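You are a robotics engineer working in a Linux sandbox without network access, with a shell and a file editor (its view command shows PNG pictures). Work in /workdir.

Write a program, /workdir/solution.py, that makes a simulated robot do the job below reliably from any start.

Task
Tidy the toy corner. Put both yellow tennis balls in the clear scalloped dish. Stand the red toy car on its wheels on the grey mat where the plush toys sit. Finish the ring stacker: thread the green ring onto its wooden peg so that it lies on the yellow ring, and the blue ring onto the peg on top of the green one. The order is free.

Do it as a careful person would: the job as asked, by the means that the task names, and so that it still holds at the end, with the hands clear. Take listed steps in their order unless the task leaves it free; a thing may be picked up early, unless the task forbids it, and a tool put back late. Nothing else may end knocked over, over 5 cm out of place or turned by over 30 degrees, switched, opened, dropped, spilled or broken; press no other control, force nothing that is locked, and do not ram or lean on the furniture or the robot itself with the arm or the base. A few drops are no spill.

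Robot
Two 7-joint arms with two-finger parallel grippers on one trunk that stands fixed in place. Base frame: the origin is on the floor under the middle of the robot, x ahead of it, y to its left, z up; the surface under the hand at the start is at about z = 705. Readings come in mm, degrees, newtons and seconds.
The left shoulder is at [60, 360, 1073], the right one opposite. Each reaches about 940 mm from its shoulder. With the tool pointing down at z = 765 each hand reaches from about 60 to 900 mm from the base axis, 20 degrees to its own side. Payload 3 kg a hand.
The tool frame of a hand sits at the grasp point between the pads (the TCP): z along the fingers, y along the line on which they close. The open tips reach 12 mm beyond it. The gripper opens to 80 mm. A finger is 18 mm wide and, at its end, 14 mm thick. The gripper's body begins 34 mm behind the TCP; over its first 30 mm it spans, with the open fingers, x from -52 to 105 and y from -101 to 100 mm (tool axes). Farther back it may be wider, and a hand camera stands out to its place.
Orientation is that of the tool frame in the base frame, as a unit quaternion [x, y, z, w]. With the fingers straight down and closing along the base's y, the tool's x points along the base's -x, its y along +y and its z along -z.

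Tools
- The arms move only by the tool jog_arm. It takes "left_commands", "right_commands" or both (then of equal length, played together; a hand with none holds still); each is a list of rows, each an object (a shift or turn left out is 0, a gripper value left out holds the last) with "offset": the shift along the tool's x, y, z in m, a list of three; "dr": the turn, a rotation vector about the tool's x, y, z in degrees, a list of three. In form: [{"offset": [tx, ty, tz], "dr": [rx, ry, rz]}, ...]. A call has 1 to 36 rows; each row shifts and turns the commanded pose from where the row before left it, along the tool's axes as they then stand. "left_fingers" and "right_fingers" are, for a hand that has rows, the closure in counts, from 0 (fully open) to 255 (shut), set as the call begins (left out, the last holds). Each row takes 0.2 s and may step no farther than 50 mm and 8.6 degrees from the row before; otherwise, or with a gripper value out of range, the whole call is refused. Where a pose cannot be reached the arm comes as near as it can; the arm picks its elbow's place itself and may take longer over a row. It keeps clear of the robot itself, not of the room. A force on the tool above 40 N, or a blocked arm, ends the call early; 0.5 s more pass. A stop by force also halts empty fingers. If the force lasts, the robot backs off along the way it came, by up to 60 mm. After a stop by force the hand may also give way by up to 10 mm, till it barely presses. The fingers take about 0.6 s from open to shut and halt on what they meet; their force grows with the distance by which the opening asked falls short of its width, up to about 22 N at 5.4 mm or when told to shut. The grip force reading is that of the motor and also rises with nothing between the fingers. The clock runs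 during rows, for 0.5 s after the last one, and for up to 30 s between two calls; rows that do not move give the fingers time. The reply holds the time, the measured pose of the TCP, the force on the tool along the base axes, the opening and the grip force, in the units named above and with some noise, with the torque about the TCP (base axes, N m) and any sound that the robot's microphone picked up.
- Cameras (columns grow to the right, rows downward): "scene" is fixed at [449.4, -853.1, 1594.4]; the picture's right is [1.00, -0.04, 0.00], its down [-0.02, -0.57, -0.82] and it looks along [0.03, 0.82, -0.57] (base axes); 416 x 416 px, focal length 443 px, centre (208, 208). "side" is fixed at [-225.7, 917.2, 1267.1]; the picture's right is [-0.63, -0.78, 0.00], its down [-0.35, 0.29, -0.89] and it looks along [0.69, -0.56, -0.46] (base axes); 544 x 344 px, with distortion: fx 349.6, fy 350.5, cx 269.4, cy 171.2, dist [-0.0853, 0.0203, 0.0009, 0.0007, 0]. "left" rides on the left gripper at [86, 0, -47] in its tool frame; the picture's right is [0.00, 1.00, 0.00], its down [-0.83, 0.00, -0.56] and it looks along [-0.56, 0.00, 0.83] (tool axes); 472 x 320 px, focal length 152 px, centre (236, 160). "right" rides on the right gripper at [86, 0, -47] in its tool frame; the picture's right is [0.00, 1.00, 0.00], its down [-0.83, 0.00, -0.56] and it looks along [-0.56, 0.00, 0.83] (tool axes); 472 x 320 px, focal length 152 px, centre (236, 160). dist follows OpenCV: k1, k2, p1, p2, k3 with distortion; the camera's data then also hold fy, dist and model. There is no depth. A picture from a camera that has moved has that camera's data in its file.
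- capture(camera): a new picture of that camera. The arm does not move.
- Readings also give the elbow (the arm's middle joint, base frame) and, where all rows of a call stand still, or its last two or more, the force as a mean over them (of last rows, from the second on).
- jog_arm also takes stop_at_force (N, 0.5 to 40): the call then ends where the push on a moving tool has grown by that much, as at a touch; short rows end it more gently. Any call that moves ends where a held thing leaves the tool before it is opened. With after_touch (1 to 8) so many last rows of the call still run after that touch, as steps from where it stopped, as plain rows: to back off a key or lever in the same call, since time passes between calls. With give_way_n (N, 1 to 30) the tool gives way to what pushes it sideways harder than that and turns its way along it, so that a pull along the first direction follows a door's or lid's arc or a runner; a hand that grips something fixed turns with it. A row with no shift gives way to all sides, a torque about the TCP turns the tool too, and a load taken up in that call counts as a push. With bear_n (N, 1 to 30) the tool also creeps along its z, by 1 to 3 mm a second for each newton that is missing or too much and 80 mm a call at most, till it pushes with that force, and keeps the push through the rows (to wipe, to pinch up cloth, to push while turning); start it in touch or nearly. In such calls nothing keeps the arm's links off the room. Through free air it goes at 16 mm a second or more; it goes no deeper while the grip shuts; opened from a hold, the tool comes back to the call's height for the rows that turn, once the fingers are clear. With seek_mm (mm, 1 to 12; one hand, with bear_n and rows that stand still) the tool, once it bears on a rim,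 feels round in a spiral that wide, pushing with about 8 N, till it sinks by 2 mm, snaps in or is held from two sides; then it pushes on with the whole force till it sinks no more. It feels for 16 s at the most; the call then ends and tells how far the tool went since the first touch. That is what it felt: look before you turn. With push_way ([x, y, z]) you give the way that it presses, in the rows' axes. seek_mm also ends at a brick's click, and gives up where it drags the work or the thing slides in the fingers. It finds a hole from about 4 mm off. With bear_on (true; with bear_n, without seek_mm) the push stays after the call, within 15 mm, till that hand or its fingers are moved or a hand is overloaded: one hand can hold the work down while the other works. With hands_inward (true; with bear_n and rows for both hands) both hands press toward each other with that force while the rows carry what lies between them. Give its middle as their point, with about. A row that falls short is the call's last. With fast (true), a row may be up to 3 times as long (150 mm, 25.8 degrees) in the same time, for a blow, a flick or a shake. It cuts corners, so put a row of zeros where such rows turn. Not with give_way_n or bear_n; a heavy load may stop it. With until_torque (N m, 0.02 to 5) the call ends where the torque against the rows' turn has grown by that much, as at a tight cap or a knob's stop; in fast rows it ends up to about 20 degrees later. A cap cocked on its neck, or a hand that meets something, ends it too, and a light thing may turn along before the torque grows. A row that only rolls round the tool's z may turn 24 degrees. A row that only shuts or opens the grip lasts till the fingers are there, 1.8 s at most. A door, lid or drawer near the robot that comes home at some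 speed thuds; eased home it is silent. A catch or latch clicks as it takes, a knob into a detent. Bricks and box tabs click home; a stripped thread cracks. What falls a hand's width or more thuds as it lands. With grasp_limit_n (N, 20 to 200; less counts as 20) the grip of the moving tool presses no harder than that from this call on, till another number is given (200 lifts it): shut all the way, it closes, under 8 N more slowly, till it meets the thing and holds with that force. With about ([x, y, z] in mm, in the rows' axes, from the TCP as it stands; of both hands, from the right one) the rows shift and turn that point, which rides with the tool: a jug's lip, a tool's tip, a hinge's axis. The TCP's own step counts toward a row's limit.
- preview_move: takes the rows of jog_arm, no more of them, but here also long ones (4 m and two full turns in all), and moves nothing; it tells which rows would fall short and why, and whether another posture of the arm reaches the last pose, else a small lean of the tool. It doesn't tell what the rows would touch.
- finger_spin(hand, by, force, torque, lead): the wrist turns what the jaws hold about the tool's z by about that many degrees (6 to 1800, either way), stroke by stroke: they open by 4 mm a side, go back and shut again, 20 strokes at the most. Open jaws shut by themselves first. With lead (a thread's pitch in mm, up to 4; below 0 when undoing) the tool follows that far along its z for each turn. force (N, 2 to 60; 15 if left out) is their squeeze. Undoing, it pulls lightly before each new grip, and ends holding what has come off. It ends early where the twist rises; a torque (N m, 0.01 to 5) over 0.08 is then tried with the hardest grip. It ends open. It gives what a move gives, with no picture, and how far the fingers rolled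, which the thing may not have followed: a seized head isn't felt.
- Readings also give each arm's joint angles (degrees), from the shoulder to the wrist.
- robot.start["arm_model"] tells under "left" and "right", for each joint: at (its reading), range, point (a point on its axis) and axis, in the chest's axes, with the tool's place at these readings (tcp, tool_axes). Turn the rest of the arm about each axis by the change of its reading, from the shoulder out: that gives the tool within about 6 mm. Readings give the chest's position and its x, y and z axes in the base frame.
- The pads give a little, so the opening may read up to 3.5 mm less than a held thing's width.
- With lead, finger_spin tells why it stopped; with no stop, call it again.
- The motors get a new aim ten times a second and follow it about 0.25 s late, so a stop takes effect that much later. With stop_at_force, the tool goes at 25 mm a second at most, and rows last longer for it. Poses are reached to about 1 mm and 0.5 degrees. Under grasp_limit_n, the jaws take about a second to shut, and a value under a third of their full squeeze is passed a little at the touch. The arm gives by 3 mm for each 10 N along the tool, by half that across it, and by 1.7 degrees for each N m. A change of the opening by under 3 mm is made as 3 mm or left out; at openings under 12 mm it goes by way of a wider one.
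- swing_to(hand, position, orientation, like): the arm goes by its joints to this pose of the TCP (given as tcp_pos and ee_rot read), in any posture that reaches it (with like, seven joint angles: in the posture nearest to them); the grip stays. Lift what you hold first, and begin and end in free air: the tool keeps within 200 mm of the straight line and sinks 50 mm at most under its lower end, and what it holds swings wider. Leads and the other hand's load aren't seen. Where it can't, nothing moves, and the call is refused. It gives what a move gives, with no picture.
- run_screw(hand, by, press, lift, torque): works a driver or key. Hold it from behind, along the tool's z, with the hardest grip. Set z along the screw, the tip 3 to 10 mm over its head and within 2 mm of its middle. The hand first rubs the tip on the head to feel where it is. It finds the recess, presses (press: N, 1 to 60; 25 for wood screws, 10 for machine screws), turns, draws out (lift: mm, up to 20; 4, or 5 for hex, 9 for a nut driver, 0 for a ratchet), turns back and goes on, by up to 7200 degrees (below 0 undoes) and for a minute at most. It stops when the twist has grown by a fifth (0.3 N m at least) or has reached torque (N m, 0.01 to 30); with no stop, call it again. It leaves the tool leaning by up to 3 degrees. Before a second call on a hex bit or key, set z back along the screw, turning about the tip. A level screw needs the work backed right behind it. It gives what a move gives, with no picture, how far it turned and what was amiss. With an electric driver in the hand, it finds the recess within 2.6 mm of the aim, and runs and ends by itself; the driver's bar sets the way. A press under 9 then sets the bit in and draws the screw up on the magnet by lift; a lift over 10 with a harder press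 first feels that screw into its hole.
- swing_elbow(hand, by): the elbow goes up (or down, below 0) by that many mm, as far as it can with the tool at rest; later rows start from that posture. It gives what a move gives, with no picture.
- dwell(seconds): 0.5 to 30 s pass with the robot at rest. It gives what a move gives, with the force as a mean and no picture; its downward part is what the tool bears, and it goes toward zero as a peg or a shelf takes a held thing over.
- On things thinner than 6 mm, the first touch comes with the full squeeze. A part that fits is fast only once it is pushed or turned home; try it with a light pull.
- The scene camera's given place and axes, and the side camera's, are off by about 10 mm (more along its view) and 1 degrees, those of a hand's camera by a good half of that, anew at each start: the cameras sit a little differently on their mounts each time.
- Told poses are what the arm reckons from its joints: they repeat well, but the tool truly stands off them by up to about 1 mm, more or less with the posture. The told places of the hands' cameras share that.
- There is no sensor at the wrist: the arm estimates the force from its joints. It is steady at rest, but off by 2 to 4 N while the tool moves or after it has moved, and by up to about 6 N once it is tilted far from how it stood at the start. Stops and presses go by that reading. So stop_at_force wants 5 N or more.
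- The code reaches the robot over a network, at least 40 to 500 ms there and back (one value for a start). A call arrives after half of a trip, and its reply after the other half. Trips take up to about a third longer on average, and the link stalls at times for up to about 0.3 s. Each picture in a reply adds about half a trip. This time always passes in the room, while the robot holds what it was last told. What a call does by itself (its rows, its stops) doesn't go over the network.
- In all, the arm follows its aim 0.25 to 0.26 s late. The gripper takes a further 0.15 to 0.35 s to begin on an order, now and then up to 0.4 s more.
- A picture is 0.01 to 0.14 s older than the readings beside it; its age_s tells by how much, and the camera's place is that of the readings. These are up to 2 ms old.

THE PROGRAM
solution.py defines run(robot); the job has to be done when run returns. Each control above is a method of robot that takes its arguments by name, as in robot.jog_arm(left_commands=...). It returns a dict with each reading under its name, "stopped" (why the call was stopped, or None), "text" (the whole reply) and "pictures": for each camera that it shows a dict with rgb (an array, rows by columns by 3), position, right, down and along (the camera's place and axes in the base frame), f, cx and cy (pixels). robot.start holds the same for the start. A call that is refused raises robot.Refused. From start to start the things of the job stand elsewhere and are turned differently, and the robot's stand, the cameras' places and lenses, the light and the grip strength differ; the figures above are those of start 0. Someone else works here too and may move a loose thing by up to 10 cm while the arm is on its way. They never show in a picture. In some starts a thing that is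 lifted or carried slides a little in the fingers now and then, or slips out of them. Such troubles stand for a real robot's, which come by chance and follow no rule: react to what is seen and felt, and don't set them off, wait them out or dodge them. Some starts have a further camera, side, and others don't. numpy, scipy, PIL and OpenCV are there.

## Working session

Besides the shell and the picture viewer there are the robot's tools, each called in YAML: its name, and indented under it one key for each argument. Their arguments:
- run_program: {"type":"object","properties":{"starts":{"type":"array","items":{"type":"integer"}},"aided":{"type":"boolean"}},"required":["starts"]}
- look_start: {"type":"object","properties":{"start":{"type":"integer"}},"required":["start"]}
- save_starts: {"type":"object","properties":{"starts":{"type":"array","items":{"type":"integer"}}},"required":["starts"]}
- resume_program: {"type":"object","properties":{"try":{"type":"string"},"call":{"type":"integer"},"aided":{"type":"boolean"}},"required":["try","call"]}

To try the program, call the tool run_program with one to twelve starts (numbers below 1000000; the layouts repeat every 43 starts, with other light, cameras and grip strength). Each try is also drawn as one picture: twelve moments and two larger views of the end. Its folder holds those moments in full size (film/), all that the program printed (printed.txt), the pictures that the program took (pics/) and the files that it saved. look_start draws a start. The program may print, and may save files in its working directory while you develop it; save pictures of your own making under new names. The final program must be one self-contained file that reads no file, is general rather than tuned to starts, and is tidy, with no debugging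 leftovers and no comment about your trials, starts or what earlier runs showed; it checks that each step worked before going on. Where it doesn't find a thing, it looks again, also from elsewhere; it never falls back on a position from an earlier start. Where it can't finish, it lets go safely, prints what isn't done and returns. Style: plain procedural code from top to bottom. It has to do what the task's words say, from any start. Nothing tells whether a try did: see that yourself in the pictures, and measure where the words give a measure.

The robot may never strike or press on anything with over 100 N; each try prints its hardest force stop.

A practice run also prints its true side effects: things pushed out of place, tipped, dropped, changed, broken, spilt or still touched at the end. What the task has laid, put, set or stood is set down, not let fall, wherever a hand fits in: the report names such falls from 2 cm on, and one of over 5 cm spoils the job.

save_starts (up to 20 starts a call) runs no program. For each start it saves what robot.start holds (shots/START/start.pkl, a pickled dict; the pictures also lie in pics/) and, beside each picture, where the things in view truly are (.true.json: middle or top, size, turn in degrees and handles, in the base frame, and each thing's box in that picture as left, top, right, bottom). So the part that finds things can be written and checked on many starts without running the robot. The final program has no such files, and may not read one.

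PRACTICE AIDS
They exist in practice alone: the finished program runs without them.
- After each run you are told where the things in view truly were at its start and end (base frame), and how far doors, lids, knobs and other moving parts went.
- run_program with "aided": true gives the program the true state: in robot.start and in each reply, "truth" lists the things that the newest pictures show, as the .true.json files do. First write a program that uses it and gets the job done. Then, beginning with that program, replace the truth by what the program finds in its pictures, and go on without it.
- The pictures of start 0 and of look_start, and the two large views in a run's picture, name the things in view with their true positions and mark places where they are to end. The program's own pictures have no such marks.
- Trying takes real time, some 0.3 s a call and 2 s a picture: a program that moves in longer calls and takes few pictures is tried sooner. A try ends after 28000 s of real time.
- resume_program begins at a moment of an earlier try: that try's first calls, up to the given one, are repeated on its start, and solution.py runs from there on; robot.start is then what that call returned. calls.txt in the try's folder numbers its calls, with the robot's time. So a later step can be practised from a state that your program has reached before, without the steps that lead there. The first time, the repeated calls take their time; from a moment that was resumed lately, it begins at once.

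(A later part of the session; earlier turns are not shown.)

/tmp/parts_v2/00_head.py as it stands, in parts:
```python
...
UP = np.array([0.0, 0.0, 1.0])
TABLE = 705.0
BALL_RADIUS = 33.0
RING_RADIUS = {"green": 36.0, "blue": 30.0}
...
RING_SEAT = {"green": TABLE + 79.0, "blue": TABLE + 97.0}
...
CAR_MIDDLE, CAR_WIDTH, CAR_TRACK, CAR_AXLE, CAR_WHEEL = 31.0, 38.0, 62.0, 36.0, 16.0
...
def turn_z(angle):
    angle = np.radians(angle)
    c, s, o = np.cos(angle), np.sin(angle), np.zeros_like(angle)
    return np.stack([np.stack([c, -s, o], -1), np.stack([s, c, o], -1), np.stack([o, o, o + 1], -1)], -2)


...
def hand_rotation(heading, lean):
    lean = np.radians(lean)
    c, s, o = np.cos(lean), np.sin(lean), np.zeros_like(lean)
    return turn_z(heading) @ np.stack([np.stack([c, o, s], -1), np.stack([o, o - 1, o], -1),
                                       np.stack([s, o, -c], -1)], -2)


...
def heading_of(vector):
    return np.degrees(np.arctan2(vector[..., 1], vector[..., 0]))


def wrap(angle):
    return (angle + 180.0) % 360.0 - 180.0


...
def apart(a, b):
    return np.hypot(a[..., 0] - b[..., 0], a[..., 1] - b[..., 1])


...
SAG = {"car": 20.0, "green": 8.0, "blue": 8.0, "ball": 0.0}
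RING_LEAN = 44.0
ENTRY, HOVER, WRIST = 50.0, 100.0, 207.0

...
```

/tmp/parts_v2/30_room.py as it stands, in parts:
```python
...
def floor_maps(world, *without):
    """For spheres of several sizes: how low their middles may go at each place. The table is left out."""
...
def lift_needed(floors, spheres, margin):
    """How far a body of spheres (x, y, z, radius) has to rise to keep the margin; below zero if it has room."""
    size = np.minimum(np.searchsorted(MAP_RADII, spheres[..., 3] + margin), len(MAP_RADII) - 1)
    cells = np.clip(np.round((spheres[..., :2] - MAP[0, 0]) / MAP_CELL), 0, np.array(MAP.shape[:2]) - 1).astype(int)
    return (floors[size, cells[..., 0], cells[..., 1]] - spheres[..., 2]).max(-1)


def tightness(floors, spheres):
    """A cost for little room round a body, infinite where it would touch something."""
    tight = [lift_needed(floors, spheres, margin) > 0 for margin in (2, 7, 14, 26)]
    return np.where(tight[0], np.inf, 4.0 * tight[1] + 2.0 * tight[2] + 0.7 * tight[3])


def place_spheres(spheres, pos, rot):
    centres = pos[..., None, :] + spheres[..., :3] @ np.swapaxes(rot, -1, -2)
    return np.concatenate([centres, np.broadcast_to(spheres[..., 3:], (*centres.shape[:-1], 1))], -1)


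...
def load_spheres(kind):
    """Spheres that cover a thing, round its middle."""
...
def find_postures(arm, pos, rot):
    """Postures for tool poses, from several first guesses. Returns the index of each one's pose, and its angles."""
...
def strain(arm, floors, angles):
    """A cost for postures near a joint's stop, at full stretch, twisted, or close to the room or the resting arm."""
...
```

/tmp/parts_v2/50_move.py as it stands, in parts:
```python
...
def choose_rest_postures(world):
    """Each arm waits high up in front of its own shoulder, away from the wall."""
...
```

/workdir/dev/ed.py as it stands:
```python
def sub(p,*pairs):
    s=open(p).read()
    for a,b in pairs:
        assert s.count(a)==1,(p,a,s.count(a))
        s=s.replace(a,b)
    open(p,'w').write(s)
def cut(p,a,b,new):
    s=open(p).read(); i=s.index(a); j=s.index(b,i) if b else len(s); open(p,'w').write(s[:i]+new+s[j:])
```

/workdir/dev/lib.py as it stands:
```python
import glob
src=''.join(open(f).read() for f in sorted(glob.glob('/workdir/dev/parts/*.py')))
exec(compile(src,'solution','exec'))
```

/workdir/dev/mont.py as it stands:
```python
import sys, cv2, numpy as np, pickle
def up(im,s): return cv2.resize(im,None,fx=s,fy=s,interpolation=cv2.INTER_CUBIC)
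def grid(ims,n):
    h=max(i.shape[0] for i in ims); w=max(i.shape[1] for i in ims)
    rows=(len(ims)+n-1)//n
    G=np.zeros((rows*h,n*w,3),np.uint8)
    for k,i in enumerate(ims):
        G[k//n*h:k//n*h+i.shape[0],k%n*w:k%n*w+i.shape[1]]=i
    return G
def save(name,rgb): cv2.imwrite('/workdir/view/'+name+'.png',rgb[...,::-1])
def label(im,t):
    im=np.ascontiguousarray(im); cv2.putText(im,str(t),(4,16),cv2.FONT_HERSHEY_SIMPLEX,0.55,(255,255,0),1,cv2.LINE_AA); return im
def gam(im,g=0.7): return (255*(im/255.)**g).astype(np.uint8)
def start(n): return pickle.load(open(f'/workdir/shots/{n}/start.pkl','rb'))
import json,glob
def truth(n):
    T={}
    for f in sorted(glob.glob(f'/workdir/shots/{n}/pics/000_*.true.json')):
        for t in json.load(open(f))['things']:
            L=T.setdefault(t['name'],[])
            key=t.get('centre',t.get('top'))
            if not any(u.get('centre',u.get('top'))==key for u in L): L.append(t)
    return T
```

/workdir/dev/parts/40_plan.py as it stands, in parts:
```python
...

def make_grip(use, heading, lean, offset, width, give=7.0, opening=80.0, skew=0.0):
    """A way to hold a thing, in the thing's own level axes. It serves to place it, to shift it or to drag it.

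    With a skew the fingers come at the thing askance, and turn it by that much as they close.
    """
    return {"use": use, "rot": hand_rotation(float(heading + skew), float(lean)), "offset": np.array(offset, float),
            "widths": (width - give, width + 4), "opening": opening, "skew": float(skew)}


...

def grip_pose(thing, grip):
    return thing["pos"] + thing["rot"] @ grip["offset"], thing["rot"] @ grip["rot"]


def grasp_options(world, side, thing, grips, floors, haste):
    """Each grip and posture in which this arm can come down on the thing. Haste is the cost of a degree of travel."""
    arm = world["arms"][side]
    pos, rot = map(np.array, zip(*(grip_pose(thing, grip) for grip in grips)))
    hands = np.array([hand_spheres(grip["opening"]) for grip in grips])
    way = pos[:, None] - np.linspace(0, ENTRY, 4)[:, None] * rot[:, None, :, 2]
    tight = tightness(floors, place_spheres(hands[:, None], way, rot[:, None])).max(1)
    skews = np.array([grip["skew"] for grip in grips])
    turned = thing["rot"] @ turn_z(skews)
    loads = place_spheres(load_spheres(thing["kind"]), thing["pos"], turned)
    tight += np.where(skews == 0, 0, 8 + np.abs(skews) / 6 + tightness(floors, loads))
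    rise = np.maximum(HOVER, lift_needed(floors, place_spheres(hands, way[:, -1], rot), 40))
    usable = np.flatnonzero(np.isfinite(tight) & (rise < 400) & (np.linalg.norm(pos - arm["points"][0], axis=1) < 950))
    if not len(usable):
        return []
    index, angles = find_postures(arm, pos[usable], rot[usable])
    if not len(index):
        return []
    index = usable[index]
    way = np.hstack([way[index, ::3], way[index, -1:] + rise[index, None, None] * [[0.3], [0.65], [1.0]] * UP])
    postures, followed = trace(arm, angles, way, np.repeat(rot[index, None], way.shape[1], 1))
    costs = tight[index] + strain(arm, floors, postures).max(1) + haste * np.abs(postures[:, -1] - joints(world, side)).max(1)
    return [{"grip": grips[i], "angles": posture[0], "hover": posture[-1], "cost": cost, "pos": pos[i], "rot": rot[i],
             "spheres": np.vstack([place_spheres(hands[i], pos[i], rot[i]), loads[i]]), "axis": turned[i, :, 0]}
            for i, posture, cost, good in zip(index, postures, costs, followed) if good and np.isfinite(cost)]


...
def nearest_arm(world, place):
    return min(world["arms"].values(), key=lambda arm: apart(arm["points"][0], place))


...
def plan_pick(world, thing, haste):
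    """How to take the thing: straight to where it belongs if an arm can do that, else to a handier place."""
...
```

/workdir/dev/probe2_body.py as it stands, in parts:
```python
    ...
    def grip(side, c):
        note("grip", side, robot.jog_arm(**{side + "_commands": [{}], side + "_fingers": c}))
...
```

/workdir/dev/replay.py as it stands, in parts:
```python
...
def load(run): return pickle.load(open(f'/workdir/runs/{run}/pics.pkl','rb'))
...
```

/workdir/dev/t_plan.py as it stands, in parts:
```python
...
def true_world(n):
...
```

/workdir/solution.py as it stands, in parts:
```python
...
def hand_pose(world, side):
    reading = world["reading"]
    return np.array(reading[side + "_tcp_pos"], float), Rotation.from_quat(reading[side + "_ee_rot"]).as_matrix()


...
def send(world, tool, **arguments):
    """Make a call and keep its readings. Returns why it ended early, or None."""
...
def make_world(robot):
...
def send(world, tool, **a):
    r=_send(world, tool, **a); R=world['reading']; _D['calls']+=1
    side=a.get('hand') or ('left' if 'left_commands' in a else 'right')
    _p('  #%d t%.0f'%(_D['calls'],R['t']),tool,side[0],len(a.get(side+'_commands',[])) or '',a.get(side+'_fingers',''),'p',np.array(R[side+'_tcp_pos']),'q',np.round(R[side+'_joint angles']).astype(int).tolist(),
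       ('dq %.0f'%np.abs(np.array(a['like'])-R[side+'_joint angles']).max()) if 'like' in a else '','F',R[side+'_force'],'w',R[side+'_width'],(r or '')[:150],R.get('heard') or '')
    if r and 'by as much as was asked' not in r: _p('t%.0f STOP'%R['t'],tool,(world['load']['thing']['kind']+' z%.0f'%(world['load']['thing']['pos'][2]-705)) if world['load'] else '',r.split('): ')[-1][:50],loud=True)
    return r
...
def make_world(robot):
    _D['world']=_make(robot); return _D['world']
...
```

View /workdir/runs/015_start93/film.png

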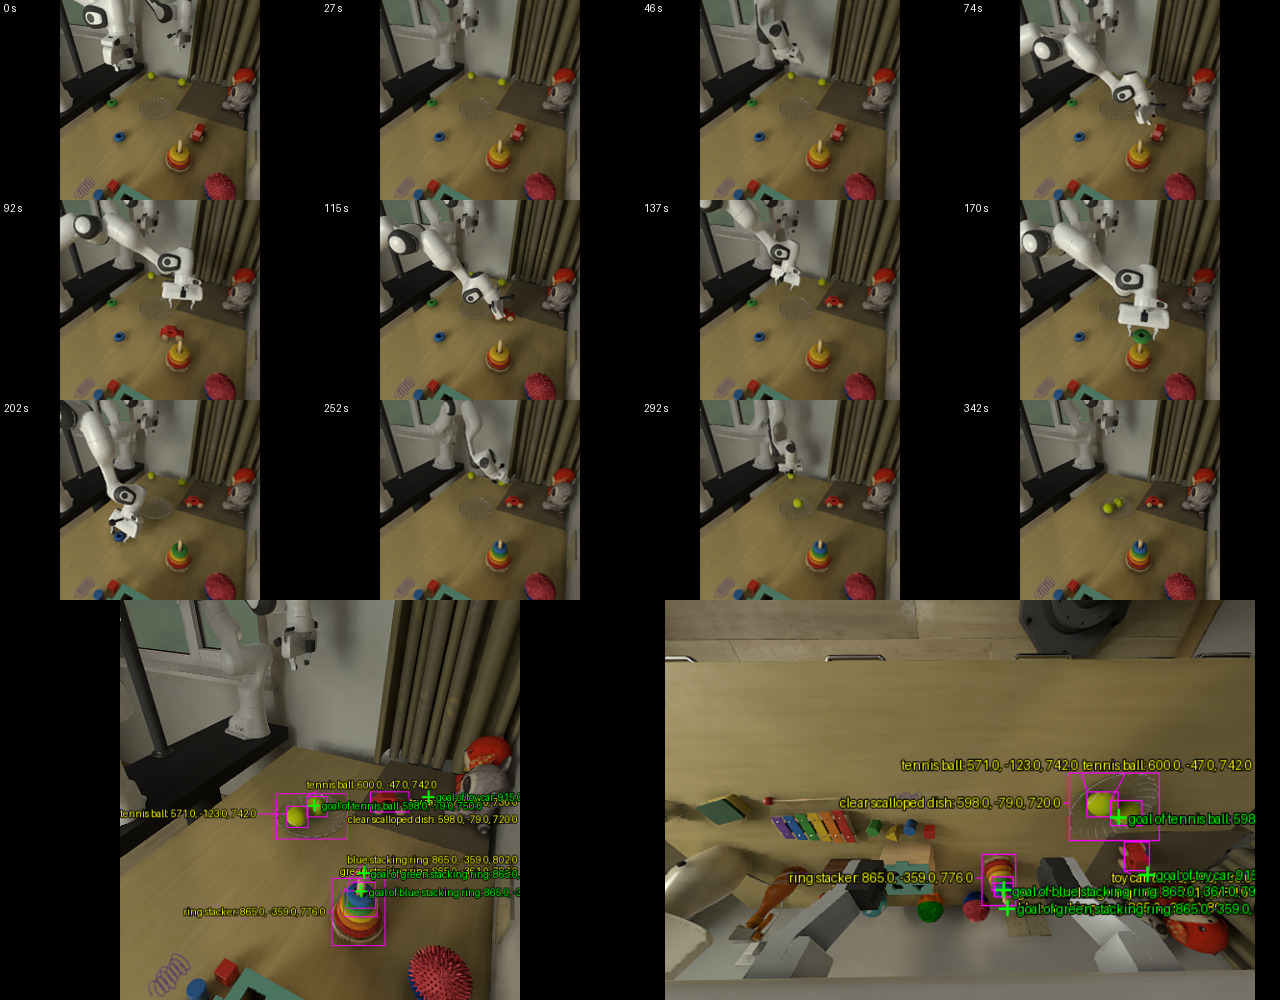

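```bash
cd /workdir; grep -n "t6[0-9]\|t7[0-9]\|t8[0-9]\|t5[0-9]" runs/015_start139/log.txt | cut -c1-220 | head -50; grep -n -B3 -A6 "no way there" runs/015_start156/log.txt | cut -c1-220 | head -30
```

```text
27:  #24 t52 jog_arm l 1  p [846.3 249.9 864.3] q [5, 49, 3, 84, 53, 23, 100]  F [1.2, -1.5, 1.9] w 80.0  
28:  #25 t53 jog_arm l 1 80 p [846.4 250.9 864.6] q [5, 49, 3, 84, 53, 23, 100]  F [0.6, -2.4, 3.0] w 55.0  
29:  #26 t58 jog_arm l 21  p [846.5 250.2 763. ] q [3, 62, 8, 76, 56, 18, 92]  F [2.3, -1.6, 2.6] w 55.0  
32:  #28 t60 jog_arm l 7  p [846.3 249.6 863.9] q [6, 49, 3, 84, 52, 23, 101]  F [1.6, -1.2, 1.4] w 55.0  
33:t60 grasp car left drag False (0.3s)
34:t60 plan_pick car@[919. 233. 736.] left drag c19.3 head -41 lean 38 -> [795. 260. 736.] (3.3s)
35:  #29 t65 jog_arm l 1 0 p [846.6 250.  864.2] q [6, 49, 3, 84, 52, 24, 101]  F [2.0, -0.8, 1.8] w 80.0  
36:  #30 t66 swing_to l   p [844.9 249.5 863.7] q [4, 49, 5, 84, 50, 23, 102] dq 1 F [2.3, -0.2, 1.0] w 80.0  
38:t66 approach car FAILED (4.4s)
39:  #32 t70 swing_to l   p [807.4 320.3 910.8] q [1, 51, -1, 63, 12, 72, 56] dq 1 F [1.9, -1.1, 0.3] w 80.0  
41:  #34 t74 swing_to l   p [835.3 304.4 915.9] q [6, 50, -2, 65, -2, 61, -1] dq 2 F [-0.1, 1.9, -0.9] w 80.0  
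42:  #35 t76 swing_to l   p [862.  269.  933.1] q [13, 50, -6, 67, -13, 51, -60] dq 1 F [0.4, 1.2, -0.1] w 80.0  
43:  #36 t78 swing_to l   p [879.6 211.  958. ] q [19, 49, -8, 70, -27, 40, -118] dq 2 F [1.3, 1.4, -0.6] w 80.0  
45:t78 forget car@[919. 234. 736.] (0.0s)
46:t78 check_on car False (3.2s)
47:t78 plan_pick car@[967. 288. 736.] NONE (0.2s)
48:  #38 t82 swing_to l   p [921.2 288.3 947.7] q [-1, 54, 9, 66, -18, 27, -164] dq 3 F [1.7, -1.8, 1.2] w 80.0  
50:t82 approach car FAILED (2.0s)
51:t82 plan_pick green@[372.  76. 714.] right place c4.3 head -40 lean 44 -> [687.  55. 784.] (2.0s)
52:  #40 t87 swing_to l   p [ 790.9  409.7 1076.2] q [-8, 22, 5, 95, -11, 41, -117] dq 1 F [1.9, -0.5, 0.3] w 80.0  
53:  #41 t89 swing_to l   p [ 579.7  483.3 1131.3] q [-16, -10, 4, 124, -5, 55, -70] dq 0 F [2.8, -0.6, -0.1] w 80.0  
153-t245 plan_pick ball@[407. 322. 738.] left place c4.8 head 135 lean 30 -> [635. -22. 743.] (2.5s)
154-  #107 t251 swing_to r   p [ 655.6 -526.7 1109.6] q [-9, 5, -2, 110, -23, 56, -61] dq 1 F [-0.2, 2.1, 1.0] w 79.6  
155-  #108 t253 swing_to r   p [ 359.5 -500.4 1095.4] q [-28, -41, 2, 152, 2, 68, -27] dq 1 F [-0.6, 0.8, 0.4] w 79.6  
156:  #109 t253 swing_to l   p [ 359.9  293.8 1095. ] q [13, -46, 0, 155, 0, 71, 13] dq 59 F [0.0, 0.8, 2.5] w 80.0 it found no way there; nothing moved 
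157:t253 STOP swing_to  it found no way there; nothing moved
158-t253 plan_pick ball@[407. 322. 738.] left place c7.9 head 120 lean 30 -> [635. -22. 743.] (1.5s)
159-  #110 t258 swing_to l   p [192.7 231.  865.4] q [-2, 1, 55, 159, -10, 75, 4] dq 6 F [-0.3, -2.9, -0.9] w 80.0  
160-  #111 t260 swing_to l   p [306.7 238.4 865.3] q [-10, 2, 45, 153, -17, 66, -10] dq 18 F [-1.9, -2.8, -0.1] w 80.0  
161-  #112 t262 swing_to l   p [420.7 298.6 885.2] q [21, 2, -3, 147, -24, 57, -25] dq 3 F [-1.2, -1.8, 0.4] w 80.0  
162- #113 look 30 left ba(q0.96 d226)[ 0.5 -1.1]
163-t262 plan_pick ball@[407. 321. 738.] left place c4.3 head 120 lean 30 -> [617. -27. 743.] (1.4s)
```

```bash
cd /workdir; grep -n "car\b\|ca(\|toy car" runs/015_start139/log.txt | cut -c1-200 | head -40; python3 - <<'E'
import json,glob
j=json.load(open(glob.glob('/workdir/shots/10/**/*scene.true.json',recursive=True)[0]))
for u in (j if isinstance(j,list) else j['things']):
    if u['name'] in('grey top','toy car'): print(u)
E
```

```text
6: #6 look 2 right ma(q0.37 d510)@[712. 287. 705.] st(q0.72 d321)[-0.1 -0.4] ca(q0.98 d526)[1.7 3. ]y-0 bl(q1.00 d339)[-0.3  0.3]
16: #16 look 5 left ma(q0.67 d335)@[712. 285. 705.] di(q0.79 d338)[ 0.1 -2.5] st(q0.64 d350)[ 0.6 -0.7] ca(q0.86 d396)[1.6 0.7]y2 bl(q0.43 d451)[ 0.4 -0.5] ba(q0.93 d471)[ 0.8 -0.5] ca?(q0.68 d652)[13
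21:t37 plan_pick car@[918. 233. 736.] left drag c21.1 head -39 lean 38 -> [795. 275. 736.] (2.8s)
25: #23 look 7 left st(q0.65 d324)[ 0.6 -0.7] ca(q0.91 d226)[3.2 1.7]y-0
26:t47 plan_pick car@[919. 234. 736.] left drag c19.4 head -41 lean 38 -> [795. 260. 736.] (3.2s)
31:      moved toy car [916.0, 232.0, 736.0] -> [966.0, 288.0, 736.0]
33:t60 grasp car left drag False (0.3s)
34:t60 plan_pick car@[919. 233. 736.] left drag c19.3 head -41 lean 38 -> [795. 260. 736.] (3.3s)
38:t66 approach car FAILED (4.4s)
40: #33 look 10 left ma(q0.57 d279)@[712. 285. 705.] di(q0.83 d344)[ 0.1 -1.6] ba(q0.89 d470)[ 1.1 -0.4] ca(q0.80 d312)[0.1 0.1]y-0
44: #37 look 11 left ma(q0.50 d402)@[712. 285. 705.] di(q0.47 d498)[ 0.3 -1.2] ba(q0.58 d592)[ 0.8 -0.4] ca(q0.98 d313)[0.5 0.3]y-0
45:t78 forget car@[919. 234. 736.] (0.0s)
46:t78 check_on car False (3.2s)
47:t78 plan_pick car@[967. 288. 736.] NONE (0.2s)
49: #39 look 12 left ma(q0.47 d418)@[711. 285. 705.] ca(q0.97 d297)[0.7 0.6]y-0
50:t82 approach car FAILED (2.0s)
66: #52 look 15 scene ma(q0.68 d1144)@[712. 284. 705.] di(q0.73 d1218)[ 0.3 -1.4] st(q0.67 d1014)[ 0.7 -0.7] bl(q1.00 d1060)[ 0.3 -0.5] ba(q0.74 d1415)[0.8 0.7] ba(q0.83 d1354)[ 0.7 -0.4] grH[ 0.1 -0.
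70: #54 look 16 right st(q0.71 d233)[ 1.  -0.3] bl(q0.78 d313)[ 0.2 -0.7] grH[-0.4 -0.6  0.2] ca(q0.77 d453)[0.8 0.8]y-0
75: #56 look 17 right bl(q0.47 d312)[ 0.1 -0.7] grH[ 0.3  0.  -0.6] ca(q0.81 d433)[0.9 0.8]y-0
82: #60 look 18 right bl(q0.81 d353)[-0.  -0.8] gr(q0.99 d235)[ 0.7 -0.1] ca(q0.77 d469)[1.  0.8]y-0
99: #72 look 21 left ma(q0.43 d390)@[711. 284. 705.] di(q0.86 d448)[ 0.3 -1.7] blH[ 1.  -0.7  0.4] gr(q0.94 d197)[1.2 0.2] ca(q0.62 d482)[1.  1.1]y-0
104: #74 look 22 left ma(q0.56 d336)@[711. 284. 705.] di(q0.75 d395)[ 0.3 -1.8] blH[ 1.8 -0.2 -0.1] ca(q0.64 d430)[1.1 1. ]y-0
111: #78 look 23 left ma(q0.65 d413)@[711. 284. 705.] di(q0.80 d460)[ 0.3 -1.9] bl(q0.98 d237)[ 1.4 -0.9] ba(q0.86 d689)[0.7 0.3] ca(q0.83 d491)[1.2 1. ]y-0
124: #87 look 26 scene ma(q0.67 d1143)@[711. 284. 705.] di(q0.75 d1216)[ 0.5 -1.9] st(q0.52 d1012)[ 0.9 -0.6] bl(q0.74 d966)[ 1.7 -0.9] baH[ 0.  -1.   5.4] ba(q0.75 d1354)[ 0.7 -0.5] ca(q0.98 d1080)[1
146: #104 look 31 scene ma(q0.68 d1142)@[711. 284. 705.] di(q0.68 d1216)[-0.2 -1.5] st(q0.51 d1012)[ 0.9 -0.6] bl(q0.74 d966)[ 1.8 -0.8] ba(q0.74 d1238)[ 1.  -0.2] baH[-0.   0.   5.8] ca(q0.98 d1080)[
156:t237 plan_pick car@[967. 289. 736.] left drag c35.1 head -41 lean 46 -> [780. 260. 736.] (1.7s)
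159: #114 look 34 left ma(q0.33 d425)@[711. 284. 705.] bl(q0.53 d424)[ 1.7 -0.6] gr(q0.52 d447)[1.1 0.2] ca(q0.85 d350)[1. 1.]y-0
160:t244 plan_pick car@[967. 289. 736.] left drag c33.6 head -41 lean 46 -> [780. 275. 736.] (1.6s)
165: #119 look 35 left ca(q0.84 d134)[1.3 1.1]y-0
168:t264 grasp car left drag True (0.2s)
173: #125 look 36 left ma(q0.41 d275)@[711. 284. 705.] di(q0.61 d308)[ 0.1 -1.7] st(q0.80 d401)[ 0.9 -0.7] ba(q0.79 d333)[ 0.7 -0.3] ba(q0.66 d273)[-0.3  0.1] ca(q0.79 d224)[0.7 0.6]y-1
174:      moved toy car [966.0, 288.0, 736.0] -> [795.0, 335.0, 736.0]
175:t274 plan_pick car@[796. 336. 736.] left place c3.3 head -10 lean 24 -> [846. 449. 736.] (0.8s)
182: #132 look 37 left ma(q0.56 d297)@[711. 284. 705.] di(q0.71 d367)[ 0.1 -1.6] st(q0.51 d387)[ 0.9 -0.7] bl(q0.49 d357)[ 1.9 -0.7] ba(q0.80 d331)[-0.2 -0. ] gr(q0.79 d366)[1.2 0.2] ca(q0.99 d238)[ 0
183:t287 plan_pick car@[796. 335. 736.] left place c1.2 head -9 lean 24 -> [846. 434. 736.] (0.6s)
186: #135 look 38 left ma(q0.35 d211)@[711. 284. 705.] ca(q0.99 d140)[ 1.7 -0.4]y0
189:t298 grasp car left place True (0.2s)
192:      moved toy car [795.0, 335.0, 736.0] -> [845.0, 435.0, 754.0]
199: #143 look 40 left ma(q0.63 d350)@[711. 284. 705.] st(q0.68 d480)[ 0.9 -0.6] ba(q0.83 d369)[-0.2 -0. ] ca(q0.99 d237)[ 0.8 -0.3]y-0
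200:      moved toy car [845.0, 435.0, 754.0] -> [845.0, 435.0, 736.0]
{'name': 'toy car', 'centre': [916.0, 232.0, 736.0], 'size': [125.0, 62.0, 62.0], 'yaw': -131.0, 'tilt': 0, 'foot_top_z': [705.0, 767.0], 'box': [290, 249, 332, 277]}
{'name': 'grey top', 'top': [915.0, 509.0, 705.0], 'size': [420.0, 390.0], 'yaw': -90.0}
```

```bash
cd /workdir/dev; cat t_plan.py | head -40; cat t_moves.py | head -30; grep -h "wheels of the red toy car turns" -r ../runs/*/printed.txt | head -2; grep -h "moved toy car" ../runs/0{07,08,09,1}*/log.txt | wc -l
```

```text
from lib import *
from mont import start,truth,pickle
import time,sys
np.set_printoptions(suppress=True,linewidth=170,precision=2)
NM={'ball':'tennis ball','green':'green stacking ring','blue':'blue stacking ring','car':'toy car','stacker':'ring stacker','dish':'clear scalloped dish'}
def true_world(n):
    s=start(n); T=truth(n); corner=np.array(T['grey top'][0]['top'])-[203,224,0.]
    w=dict(mounts={c:np.zeros(6) for c in s['pictures']},corner=corner,wood={},things={},reading=s,tracks=[],anchors=[],sightings=[],views=[],balls=[],load=None,
           arms={h:make_arm(s,h) for h in HANDS},dice=np.random.default_rng(0))
    w['free votes']=np.zeros(VOXELS.shape[:-1],int); w['full votes']=np.zeros(VOXELS.shape[:-1],int)
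    for k,nm in NM.items():
        for t in T[nm]:
            th=dict(kind=k,pos=np.array([*t['centre'][:2],TABLE+MIDDLE_HEIGHT[k]]),rot=turn_z(t['yaw'] if k=='car' else 0.),shifts=0)
            w['things'][k]=th
            if k=='ball': w['balls'].append(th)
    for nm,L in T.items():
        for t in L:
            if nm not in NM.values() and 'size' in t and 'centre' in t and 'stacking' not in nm:
                c=np.array(t['centre']); loc=(VOXELS-c)@turn_z(t['yaw'])
                w['full votes'][(np.abs(loc)<np.array(t['size'])/2+2).all(-1)]=9
    return w
if __name__=='__main__':
  for n in map(int,sys.argv[1:]):
    w=true_world(n); out=[]; t0=time.time()
    for th in [w['things'][k] for k in ('car','green','blue')]+w['balls']:
        for tr in range(4):
            p=plan_pick(w,th,0.01)
            if p is None: out.append(th['kind']+' NONE'); break
            o=p['option']; zs=np.array([q[0][2] for q in p['path']])-o['pos'][2]
            turn=wrap(heading_of(p['path'][-1][1][:,0])-heading_of(o['rot'][:,0]))
            out.append('%s:%s %s%s c%.0f L%.0f t%.0f z%.0f'%(th['kind'][:2],p['side'][0],p['use']+('S%d_'%o['grip']['skew'] if o['grip']['skew'] else ''),'' if p['use']=='place' else '%.0f'%apart(p['place'],th['pos']),p['cost'],np.degrees(np.arccos(-o['rot'][2,2])),turn,zs.max()))
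            th['pos']=p['place']; th['rot']=turn_z(turn+o['grip']['skew'])@th['rot'] if th['kind']=='car' else th['rot']
            if p['use']=='place': break
            th['shifts']+=1
    print(n,'%.0fs'%(time.time()-t0),' | '.join(out),flush=True)
import glob,re,numpy as np
for f in sorted(glob.glob('/workdir/runs/0*/log.txt')):
    if int(f.split('/')[-2][:3])<7 or '010_' in f: continue
    L=open(f).read().split('\n'); held=None
    for i,l in enumerate(L):
        m=re.search(r'grasp (\w+) \w+ \w+ True',l)
        if m: held=m.group(1)
        if 'plan_pick' in l: held=None
        m=re.search(r'moved (.*) \[(.*)\] -> \[(.*)\]',l)
        if m:
            a,b=[np.array(eval(m.group(k))) for k in (2,3)]
            if held and held in m.group(1): continue
            if np.linalg.norm(a-b)>8:
                far=lambda p:min(np.hypot(p[0]-60,p[1]-s*360) for s in (1,-1))
                print(f.split('/')[-2],m.group(1),a,b,'d %.0f'%np.linalg.norm(a-b),'far %.0f -> %.0f'%(far(a),far(b)),'held',held)
226
```

```bash
cd /workdir/dev; cat > t_roll.py <<'E'
from t_plan import *
bad=0; tot=0
for n in map(int,sys.argv[1:]):
    w=true_world(n); choose_rest_postures(w); th=w['things']['car']; p0=th['pos'].copy(); ax=th['rot'][:,0].copy(); out=[]
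    far=lambda p:min(apart(a['points'][0],p) for a in w['arms'].values())
    for d in (-140,-100,-75,-50,50,75,100,140):
        th['pos']=p0+d*ax; th.pop('aim',None)
        fl=floor_maps(w,th)
        if (lift_needed(fl,place_spheres(load_spheres('car'),th['pos'],th['rot']),0)>0): continue
        tot+=abs(d)<=100
        if far(th['pos'])<830: continue
        p=plan_pick(w,th,0.01) or plan_pick(w,th,0.01)
        a=nearest_arm(w,th['pos']); ang=abs(wrap(2*(heading_of(ax)-heading_of(th['pos']-a['points'][0])))/2)
        if p is None: out.append('d%d far%.0f a%.0f NONE'%(d,far(th['pos']),ang)); bad+=abs(d)<=100
        elif abs(p['option']['grip']['offset'][0])>55: out.append('d%d far%.0f a%.0f end(S%d L%.0f)'%(d,far(th['pos']),ang,p['option']['grip']['skew'],np.degrees(np.arccos(-p['option']['rot'][2,2]))))
    if out: print(n,' | '.join(out),flush=True)
print('bad',bad,'of',tot)
E
(python3 t_roll.py $(seq 0 14) > /tmp/a.txt 2>&1 &  python3 t_roll.py $(seq 15 29) > /tmp/b.txt 2>&1; wait); cat /tmp/a.txt /tmp/b.txt
```

```text
0 d50 far921 a7 NONE | d75 far945 a6 NONE | d100 far970 a6 NONE
2 d-140 far922 a52 NONE
3 d-100 far953 a34 NONE | d-75 far932 a35 NONE | d-50 far912 a35 NONE
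4 d140 far919 a64 NONE
5 d50 far921 a38 NONE | d75 far941 a37 NONE | d100 far961 a37 NONE
6 d-140 far926 a74 NONE
8 d-140 far955 a64 NONE | d-100 far937 a66 NONE | d-75 far927 a67 NONE
9 d50 far920 a58 NONE | d75 far933 a57 NONE | d100 far947 a55 NONE | d140 far970 a53 NONE
10 d-140 far948 a50 NONE | d-100 far923 a52 NONE
13 d-140 far1001 a7 NONE | d-100 far962 a7 NONE | d-75 far937 a7 NONE
bad 17 of 84
15 d140 far921 a49 NONE
16 d140 far893 a73 NONE
19 d75 far913 a69 NONE | d100 far922 a68 NONE
21 d50 far926 a60 NONE | d75 far938 a58 NONE | d100 far952 a57 NONE | d140 far974 a55 NONE
22 d-140 far920 a44 NONE
25 d50 far911 a78 NONE | d75 far916 a77 NONE | d100 far922 a75 NONE | d140 far933 a73 NONE
26 d-75 far956 a20 NONE | d-50 far932 a21 NONE
27 d-100 far953 a63 NONE | d-75 far942 a64 NONE | d-50 far923 a20 NONE
28 d75 far923 a31 NONE | d100 far944 a30 NONE | d140 far979 a29 NONE
29 d75 far925 a49 NONE | d100 far941 a48 NONE | d140 far949 a89 NONE
bad 17 of 86
```

```bash
cd /workdir/dev; python3 t_moves.py | cut -c1-170 | sed 's/stacking ring//; s/\.0//g' | tail -50
```

```text
007_start19 toy car [825. 308. 736.] [734. 343. 736.] d 97 far 767 -> 674 held None
008_start11 green  [ 380. -284.  714.] [ 327. -255.  714.] d 60 far 329 -> 287 held None
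008_start11 green  [ 327. -255.  714.] [ 306. -244.  714.] d 24 far 287 -> 272 held None
008_start12 green  [ 366. -100.  714.] [394. -46. 714.] d 61 far 402 -> 458 held None
008_start15 green  [ 330. -290.  714.] [ 366. -325.  714.] d 50 far 279 -> 308 held None
008_start9 toy car [ 925. -134.  736.] [864. -70. 736.] d 88 far 894 -> 855 held None
009_start45 toy car [809. 276. 736.] [867. 306. 736.] d 65 far 754 -> 809 held None
009_start46 green  [344. 170. 714.] [334. 229. 714.] d 60 far 342 -> 304 held None
009_start53 toy car [916. 232. 736.] [859. 256. 736.] d 62 far 866 -> 806 held None
014_start102 blue  [ 645. -207.  714.] [ 586. -223.  714.] d 61 far 605 -> 544 held None
014_start113 toy car [751. 126. 736.] [805. 110. 736.] d 56 far 730 -> 786 held None
014_start86 toy car [912. 179. 736.] [824. 210. 736.] d 93 far 871 -> 779 held None
014_start88 toy car [825. 247. 736.] [733. 227. 736.] d 94 far 773 -> 686 held None
014_start90 green  [ 456. -315.  714.] [ 523. -348.  714.] d 75 far 399 -> 463 held None
014_start91 green  [425.  41. 714.] [421. -32. 714.] d 73 far 485 -> 488 held None
014_start93 toy car [ 824. -174.  736.] [968. -94. 736.] d 165 far 786 -> 946 held None
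015_start139 toy car [916. 232. 736.] [966. 288. 736.] d 75 far 866 -> 909 held None
015_start150 blue  [480. -67. 714.] [543.   1. 714.] d 93 far 512 -> 602 held None
015_start154 toy car [894. -17. 736.] [832.  51. 736.] d 92 far 902 -> 832 held None
```

```bash
cd /workdir/dev; python3 - <<'E'
from ed import *
cut('parts/40_plan.py','def make_grip(','def grip_pose(','''def make_grip(use, heading, lean, offset, widths, opening=80.0, skew=0.0, doubt=0.0):
    """A way to hold a thing, in the thing's own level axes. It serves to place it, to shift it or to drag it.

    Widths are the openings that show a good hold. With a skew the fingers come at the thing askance, and
    turn it by that much as they close. Doubt is the cost of a hold that is less sure than the usual ones.
    """
    return {"use": use, "rot": hand_rotation(float(heading + skew), float(lean)), "offset": np.array(offset, float),
            "widths": (np.min(widths) - 7, np.max(widths) + 4), "opening": opening, "skew": float(skew),
            "cost": doubt + (8 + abs(skew) / 6 if skew else 0)}


def drag_grips(end):
    """Holds on one end of the car, by its axle or by a wheel; at the edge of reach, with the fingertips alone."""
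    heading, wheel, low = 90 + 90 * end, 2 * CAR_WHEEL, CAR_WHEEL + 3.5 - CAR_MIDDLE
    grips = [make_grip("drag", heading, EDGE_LEAN, (end * 66, 0, low + 6), (CAR_WIDTH, CAR_TRACK), doubt=16)]
    grips += [make_grip("drag", heading, EDGE_LEAN, (end * (56 - abs(skew) / 2), 0, low), CAR_TRACK, skew=skew, doubt=8)
              for skew in (0, -13, 13, -22, 22)]
    grips += [make_grip("drag", heading, lean, (end * (CAR_AXLE + 4), 0, low), CAR_TRACK, skew=skew)
              for lean in (21, 30, 38, 46) for skew in (0, -13, 13)]
    for side in (-1, 1):
        grips += [make_grip("drag", -90 * side, lean, (end * CAR_AXLE, side * 35, low), wheel, 55.0, doubt=6 * (lean > 46))
                  for lean in (21, 30, 38, 46, EDGE_LEAN)]
        grips += [make_grip("drag", -90 * side, EDGE_LEAN, (end * 46, side * 22, low), (wheel, 56), skew=-30 * end * side, doubt=6)]
    return grips


def grips_for(kind):
    if kind == "ball":
        return [make_grip("place", heading, lean, -4 * hand_rotation(heading, lean)[:, 2], (35, 2 * BALL_RADIUS))
                for heading in range(0, 360, 15) for lean in (0, 15, 30, 45)]
    if kind in RING_SEAT:
        return [make_grip("place" if lean == RING_LEAN else "shift", heading, lean,
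                          turn_z(heading) @ (-lean / 22, 0, 7.3), 2 * RING_RADIUS[kind])
                for lean, step in ((RING_LEAN, 10), (20, 20), (0, 20)) for heading in range(0, 360, step)]
    grips = [make_grip("place", heading, lean, turn_z(heading) @ (-3, 0, 7 + lean / 6), CAR_WIDTH)
             for heading in (0, 180) for lean in (0, 12, 24, 35, 43, 49)]
    grips += [make_grip("shift", heading, lean, turn_z(heading) @ (-3, 0, 10 + lean / 6), CAR_WIDTH, skew=skew)
              for heading in (0, 180) for lean in (24, 35, 43, 49) for skew in (-36, -27, -16, 16, 27, 36)]
    return grips + drag_grips(-1) + drag_grips(1)


''')
sub('parts/40_plan.py',
("    tight += np.where(skews == 0, 0, 8 + np.abs(skews) / 6 + tightness(floors, loads))\n",
 "    tight += np.where(skews == 0, 0, tightness(floors, loads)) + [grip[\"cost\"] for grip in grips]\n"),
("axis=1) < 950))","axis=1) < 970))"))
sub('parts/00_head.py',("RING_LEAN = 44.0\n","RING_LEAN, EDGE_LEAN = 44.0, 53.0\n"))
E
./build.sh; cat > t_roll.py <<'E'
from t_plan import *
import collections
bad=0; tot=0; C=collections.Counter()
for n in map(int,sys.argv[1:]):
    w=true_world(n); choose_rest_postures(w); th=w['things']['car']; p0=th['pos'].copy(); ax=th['rot'][:,0].copy(); out=[]
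    far=lambda p:min(apart(a['points'][0],p) for a in w['arms'].values())
    for d in (-100,-75,-50,50,75,100):
        th['pos']=p0+d*ax; th.pop('aim',None)
        fl=floor_maps(w,th)
        if (lift_needed(fl,place_spheres(load_spheres('car'),th['pos'],th['rot']),0)>0): continue
        tot+=1
        if far(th['pos'])<830: continue
        p=plan_pick(w,th,0.01) or plan_pick(w,th,0.01)
        a=nearest_arm(w,th['pos']); ang=abs(wrap(2*(heading_of(ax)-heading_of(th['pos']-a['points'][0])))/2)
        if p is None: out.append('%.0f a%.0f NONE'%(far(th['pos']),ang)); bad+=1; continue
        g=p['option']['grip']; L=np.degrees(np.arccos(-p['option']['rot'][2,2]))
        if L>52: k='x%d y%d S%d'%(abs(g['offset'][0]),abs(g['offset'][1]),abs(g['skew'])); C[k]+=1; out.append('%.0f a%.0f %s'%(far(th['pos']),ang,k))
    if out: print(n,' | '.join(out),flush=True)
print('bad',bad,'of',tot,dict(C))
E
(python3 t_roll.py $(seq 0 14) > /tmp/a.txt 2>&1 &  python3 t_roll.py $(seq 15 29) > /tmp/b.txt 2>&1; wait); cat /tmp/a.txt /tmp/b.txt
```

```text
1551 ../solution.py
0 921 a7 x49 y0 S13 | 945 a6 NONE | 970 a6 NONE
3 953 a34 NONE | 932 a35 NONE | 912 a35 x56 y0 S0
5 921 a38 x46 y22 S30 | 941 a37 NONE | 961 a37 NONE
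8 937 a66 NONE | 927 a67 NONE
9 920 a58 NONE | 933 a57 NONE | 947 a55 NONE
10 923 a52 NONE
13 962 a7 NONE | 937 a7 NONE
bad 14 of 84 {'x49 y0 S13': 1, 'x56 y0 S0': 1, 'x46 y22 S30': 1}
19 913 a69 NONE | 922 a68 NONE
21 926 a60 NONE | 938 a58 NONE | 952 a57 NONE
25 911 a78 NONE | 916 a77 NONE | 922 a75 NONE
26 956 a20 NONE | 932 a21 x66 y0 S0
27 953 a63 NONE | 942 a64 NONE | 923 a20 x56 y0 S0
28 923 a31 x66 y0 S0 | 944 a30 NONE
29 925 a49 NONE | 941 a48 NONE
bad 14 of 86 {'x66 y0 S0': 2, 'x56 y0 S0': 1}
```

```bash
cd /workdir/dev; cat > t_edge.py <<'E'
from t_plan import *
w=true_world(0); choose_rest_postures(w); arm=w['arms']['left']; print(arm['range'],arm['points'][0])
fl=floor_maps(w)*0
for lean in (38,46,53,58):
  row=[]
  for off in (-60,-45,-30,-15,0,15,30,45,60):
    rs=np.arange(780,930,3.); pos=arm['points'][0]*(1,1,0)+rs[:,None]*turn_z(-10.)[:,0]+(TABLE+19.5)*UP
    rot=np.repeat(hand_rotation(-10.+off,float(lean))[None],len(rs),0)
    i,a=find_postures(arm,pos,rot); s=strain(arm,fl,a); ok=np.isfinite(s)
    k=np.flatnonzero(ok)[i[ok].argmax()] if ok.any() else None
    row.append('%d/%d'%(rs[i].max() if len(i) else 0,rs[i[k]] if ok.any() else 0))
    if off in(0,30): print('   ',off,a[i.argmax()].round(),a[k].round(),s[k].round(1))
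  print(lean,row)
E
python3 t_edge.py
```

```text
[[-164.  -99. -164.    6. -164.  -33. -209.]
 [ 164.   99.  164.  174.  164.  179.  119.]] [  60.1  360.2 1073.1]
    0 [  10.   94.   -0.   28.    0.   20. -180.] [  10.   94.   -0.   28.    0.   20. -180.] 6.1
    30 [  18.   94.  -24.   27.   -6.   30. -130.] [  18.   94.  -24.   27.   -6.   30. -130.] 6.4
38 ['834/834', '855/855', '858/858', '873/873', '876/876', '873/873', '867/867', '855/855', '834/834']
    0 [  10.   93.    0.   34.   -0.    7. -180.] [  10.   93.    0.   34.   -0.    7. -180.] 4.7
    30 [  15.   91.  -13.   32.  -38.   24. -109.] [  15.   91.  -13.   32.  -38.   24. -109.] 4.4
46 ['834/834', '858/858', '870/870', '873/873', '876/876', '876/876', '870/870', '858/858', '834/834']
    0 [   8.   93.    1.   38.  -14.   -5. -168.] [   8.   93.    1.   38.  -14.   -5. -168.] 7.3
    30 [ 17.  94. -22.  30. -42.  21. -98.] [ 17.  94. -22.  30. -42.  21. -98.] 7.5
53 ['834/834', '858/858', '873/873', '873/873', '870/870', '873/873', '873/873', '858/858', '834/834']
    0 [  10.   95.   -7.   38.  -19.  -11. -155.] [ 12.  95.  18.  30.  64. -11. 101.] 6.6
    30 [ 18.  94. -25.  31. -51.  20. -86.] [ 18.  94. -25.  31. -51.  20. -86.] 8.0
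58 ['834/834', '858/858', '873/873', '870/870', '864/852', '870/870', '873/873', '858/858', '831/831']
```

```bash
cd /workdir/dev; cat parts/*.py > ../solution.py; cat >> ../solution.py <<'E'

def run(robot):
    world = make_world(robot); arm = world["arms"]["left"]
    sh = arm["points"][0]; d = turn_z(-12.)[:, 0]
    pos = sh * (1, 1, 0) + 760 * d + 900 * UP; rot = hand_rotation(-12., 46.)
    i, a = find_postures(arm, pos[None], rot[None]); a = a[np.abs(a[:, [2, 4]]).sum(1).argmin()]
    send(world, "swing_to", hand="right", position=[360, -500, 1095], orientation=[0, 1, 0, 0])
    print(send(world, "swing_to", hand="left", position=pos.tolist(), orientation=Rotation.from_matrix(rot).as_quat().tolist(), like=a.tolist()))
    for lean in (42, 46, 50, 54):
        out = []
        for r in (870, 876, 880, 884, 888, 892):
            p0, r0 = hand_pose(world, "left"); p1 = sh * (1, 1, 0) + r * d + 724.5 * UP; r1 = hand_rotation(-12., float(lean))
            t = robot.preview_move(left_commands=[{"offset": ((p1 - p0) @ r0 / 1000).tolist(), "dr": Rotation.from_matrix(r0.T @ r1).as_rotvec(degrees=True).tolist()}])["text"]
            out.append("%d:%s" % (r, t[:95].replace("\n", " ")))
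        print(lean, *out, sep="\n  ")
E
```

```text
(no output)
```

run_program:
  starts: [0]
  aided: true

```text
start 0: the program ran to its end; ended at 9 s after 26 calls; force stops 0; side effects: none; picture: runs/016_start0/film.png
truly, at the start (base frame, mm): tennis ball middle [554.0, 588.0, 738.0], turned -4.0 degrees; clear scalloped dish middle [544.0, 312.0, 720.0], turned 68.0 degrees; tennis ball middle [321.0, 652.0, 738.0], turned 166.0 degrees; toy car middle [912.0, 179.0, 736.0], turned -19.0 degrees; grey top top [865.0, 659.0, 705.0], turned -90.0 degrees; green stacking ring middle [280.0, 209.0, 714.0], turned -1.0 degrees; ring stacker middle [632.0, 52.0, 776.0], turned -170.0 degrees; blue stacking ring middle [480.0, -61.0, 714.0], turned -90.0 degrees; yellow stacking ring middle [632.0, 52.0, 766.0], turned -171.0 degrees; orange stacking ring middle [632.0, 52.0, 748.0], turned -171.0 degrees; red stacking ring middle [632.0, 52.0, 730.0], turned -170.0 degrees; red cube block middle [630.0, -140.0, 721.0], turned -90.0 degrees; shape sorter lid middle [763.0, -215.0, 794.0], turned to -0.0 degrees (shut 0.0, open 115.0); blue cylinder block middle [608.0, -193.0, 724.0], turned -73.0 degrees; shape sorter box middle [765.0, -215.0, 747.0], turned -90.0 degrees; yellow triangle block middle [635.0, -243.0, 724.0], turned -56.0 degrees
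truly, at the end (base frame, mm): tennis ball middle [554.0, 588.0, 738.0], turned -4.0 degrees; clear scalloped dish middle [544.0, 312.0, 720.0], turned 68.0 degrees; tennis ball middle [321.0, 652.0, 738.0], turned 166.0 degrees; toy car middle [912.0, 179.0, 736.0], turned -19.0 degrees; grey top top [865.0, 659.0, 705.0], turned -90.0 degrees; green stacking ring middle [280.0, 209.0, 714.0], turned -1.0 degrees; ring stacker middle [632.0, 52.0, 776.0], turned -170.0 degrees; blue stacking ring middle [480.0, -61.0, 714.0], turned -90.0 degrees; rear wheels of the red toy car middle [878.0, 191.0, 721.0], turned to 0.0 degrees (shut 0.0, open 360.0); front wheels of the red toy car middle [946.0, 167.0, 721.0], turned to 0.0 degrees (shut 0.0, open 360.0); yellow stacking ring middle [632.0, 52.0, 766.0], turned -171.0 degrees; orange stacking ring middle [632.0, 52.0, 748.0], turned -171.0 degrees; red stacking ring middle [632.0, 52.0, 730.0], turned -170.0 degrees; pink and blue spiky ball middle [1000.0, -91.0, 759.0], turned -90.0 degrees; glockenspiel mallet middle [512.0, -470.0, 713.0], turned -90.0 degrees; red cube block middle [630.0, -140.0, 721.0], turned -90.0 degrees
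truly, parts that move: shape sorter lid turns from 0 (shut) to 115 (open) degrees: -0 at the start, -0 to -0 on the way, -0 at the end; top grey drawer slides from 0 (shut) to 296 (open) mm: 0 at the start, 0 to 0 on the way, 0 at the end; rear wheels of the red toy car turns from 0 (shut) to 360 (open) degrees: 0 at the start, 0 to 0 on the way, 0 at the end; front wheels of the red toy car turns from 0 (shut) to 360 (open) degrees: 0 at the start, 0 to 0 on the way, 0 at the end
None
42
  870:every row is in reach
  876:every row is in reach
  880:left hand would fall short: row 1 (row 1: the arm is stretched; short by 4.0 mm and 0.0 degrees
  884:left hand would fall short: row 1 (row 1: the arm is stretched; short by 8.0 mm and 0.0 degrees
  888:left hand would fall short: row 1 (row 1: joint 2 at its end (1 is at the shoulder); short by 1
  892:left hand would fall short: row 1 (row 1: the arm is stretched; short by 17.0 mm and 0.0 degree
46
  870:every row is in reach
  876:every row is in reach
  880:every row is in reach
  884:left hand would fall short: row 1 (row 1: the arm is stretched; short by 7.0 mm and 0.0 degrees
  888:left hand would fall short: row 1 (row 1: the arm is stretched; short by 12.0 mm and 0.0 degree
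  892:left hand would fall short: row 1 (row 1: the arm is stretched; short by 16.0 mm and 0.0 degree
50
  870:every row is in reach
  876:every row is in reach
  880:left hand would fall short: row 1 (row 1: joint 2 at its end (1 is at the shoulder); short by 4
  884:left hand would fall short: row 1 (row 1: joint 2 at its end (1 is at the shoulder); short by 8
  888:left hand would fall short: row 1 (row 1: joint 2 at its end (1 is at the shoulder); short by 1
  892:left hand would fall short: row 1 (row 1: the arm is stretched; short by 17.0 mm and 0.0 degree
54
  870:every row is in reach
  876:every row is in reach
  880:left hand would fall short: row 1 (row 1: joint 2 at its end (1 is at the shoulder); short by 6
  884:left hand would fall short: row 1 (row 1: joint 2 at its end (1 is at the shoulder); short by 1
  888:left hand would fall short: row 1 (row 1: joint 2 at its end (1 is at the shoulder); short by 1
  892:left hand would fall short: row 1 (row 1: joint 2 at its end (1 is at the shoulder); short by 1
```

```bash
cd /workdir/dev; python3 - <<'E'
from ed import *
cut('parts/40_plan.py','def drag_grips(','def grips_for(','''def drag_grips(end):
    """Holds on one end of the car, by its axle or by a wheel; at the edge of reach, with the fingertips alone."""
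    heading, wheel, low, leans = 90 + 90 * end, 2 * CAR_WHEEL, CAR_WHEEL + 3.5 - CAR_MIDDLE, (21, 30, 38, 46)
    grips = [make_grip("drag", heading, lean, (end * (CAR_AXLE + 4), 0, low), CAR_TRACK, skew=skew)
             for lean in leans for skew in (0, -13, 13)]
    grips += [make_grip("drag", heading, leans[-1], (end * 65, 0, low + 7), (CAR_WIDTH, CAR_TRACK), doubt=14),
              make_grip("drag", heading, leans[-1], (end * 55, 0, low), CAR_TRACK, doubt=9)]
    for side in (-1, 1):
        grips += [make_grip("drag", -90 * side, lean, (end * CAR_AXLE, side * 35, low), wheel, 55.0) for lean in leans]
        grips += [make_grip("drag", -90 * side, leans[-1], (end * CAR_AXLE, side * 39, low), wheel, 55.0, doubt=9),
                  make_grip("drag", -90 * side, leans[-1], (end * 46, side * 22, low), (wheel, 56), skew=-30 * end * side, doubt=6)]
    return grips


''')
sub('parts/40_plan.py',("axis=1) < 970))","axis=1) < 950))"))
sub('parts/00_head.py',("RING_LEAN, EDGE_LEAN = 44.0, 53.0\n","RING_LEAN = 44.0\n"))
sub('t_roll.py',("if L>52:","if g['use']=='drag' and (abs(g['offset'][0])>41 or abs(g['offset'][1])>36):"))
E
./build.sh; (python3 t_roll.py $(seq 0 14) > /tmp/a.txt 2>&1 &  python3 t_roll.py $(seq 15 29) > /tmp/b.txt 2>&1; wait); cat /tmp/a.txt /tmp/b.txt
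```

```text
1550 ../solution.py
0 921 a7 x55 y0 S0 | 945 a6 NONE | 970 a6 NONE
3 953 a34 NONE | 932 a35 NONE | 912 a35 x65 y0 S0
5 921 a38 NONE | 941 a37 NONE | 961 a37 NONE
8 937 a66 NONE | 927 a67 NONE
9 920 a58 NONE | 933 a57 NONE | 947 a55 NONE
10 923 a52 NONE
13 962 a7 NONE | 937 a7 NONE
bad 15 of 84 {'x55 y0 S0': 1, 'x65 y0 S0': 1}
19 913 a69 NONE | 922 a68 NONE
21 926 a60 NONE | 938 a58 NONE | 952 a57 NONE
25 911 a78 NONE | 916 a77 NONE | 922 a75 NONE
26 956 a20 NONE | 932 a21 x65 y0 S0
27 953 a63 NONE | 942 a64 NONE | 923 a20 x65 y0 S0
28 923 a31 x65 y0 S0 | 944 a30 NONE
29 925 a49 NONE | 941 a48 NONE
bad 14 of 86 {'x65 y0 S0': 3}
```

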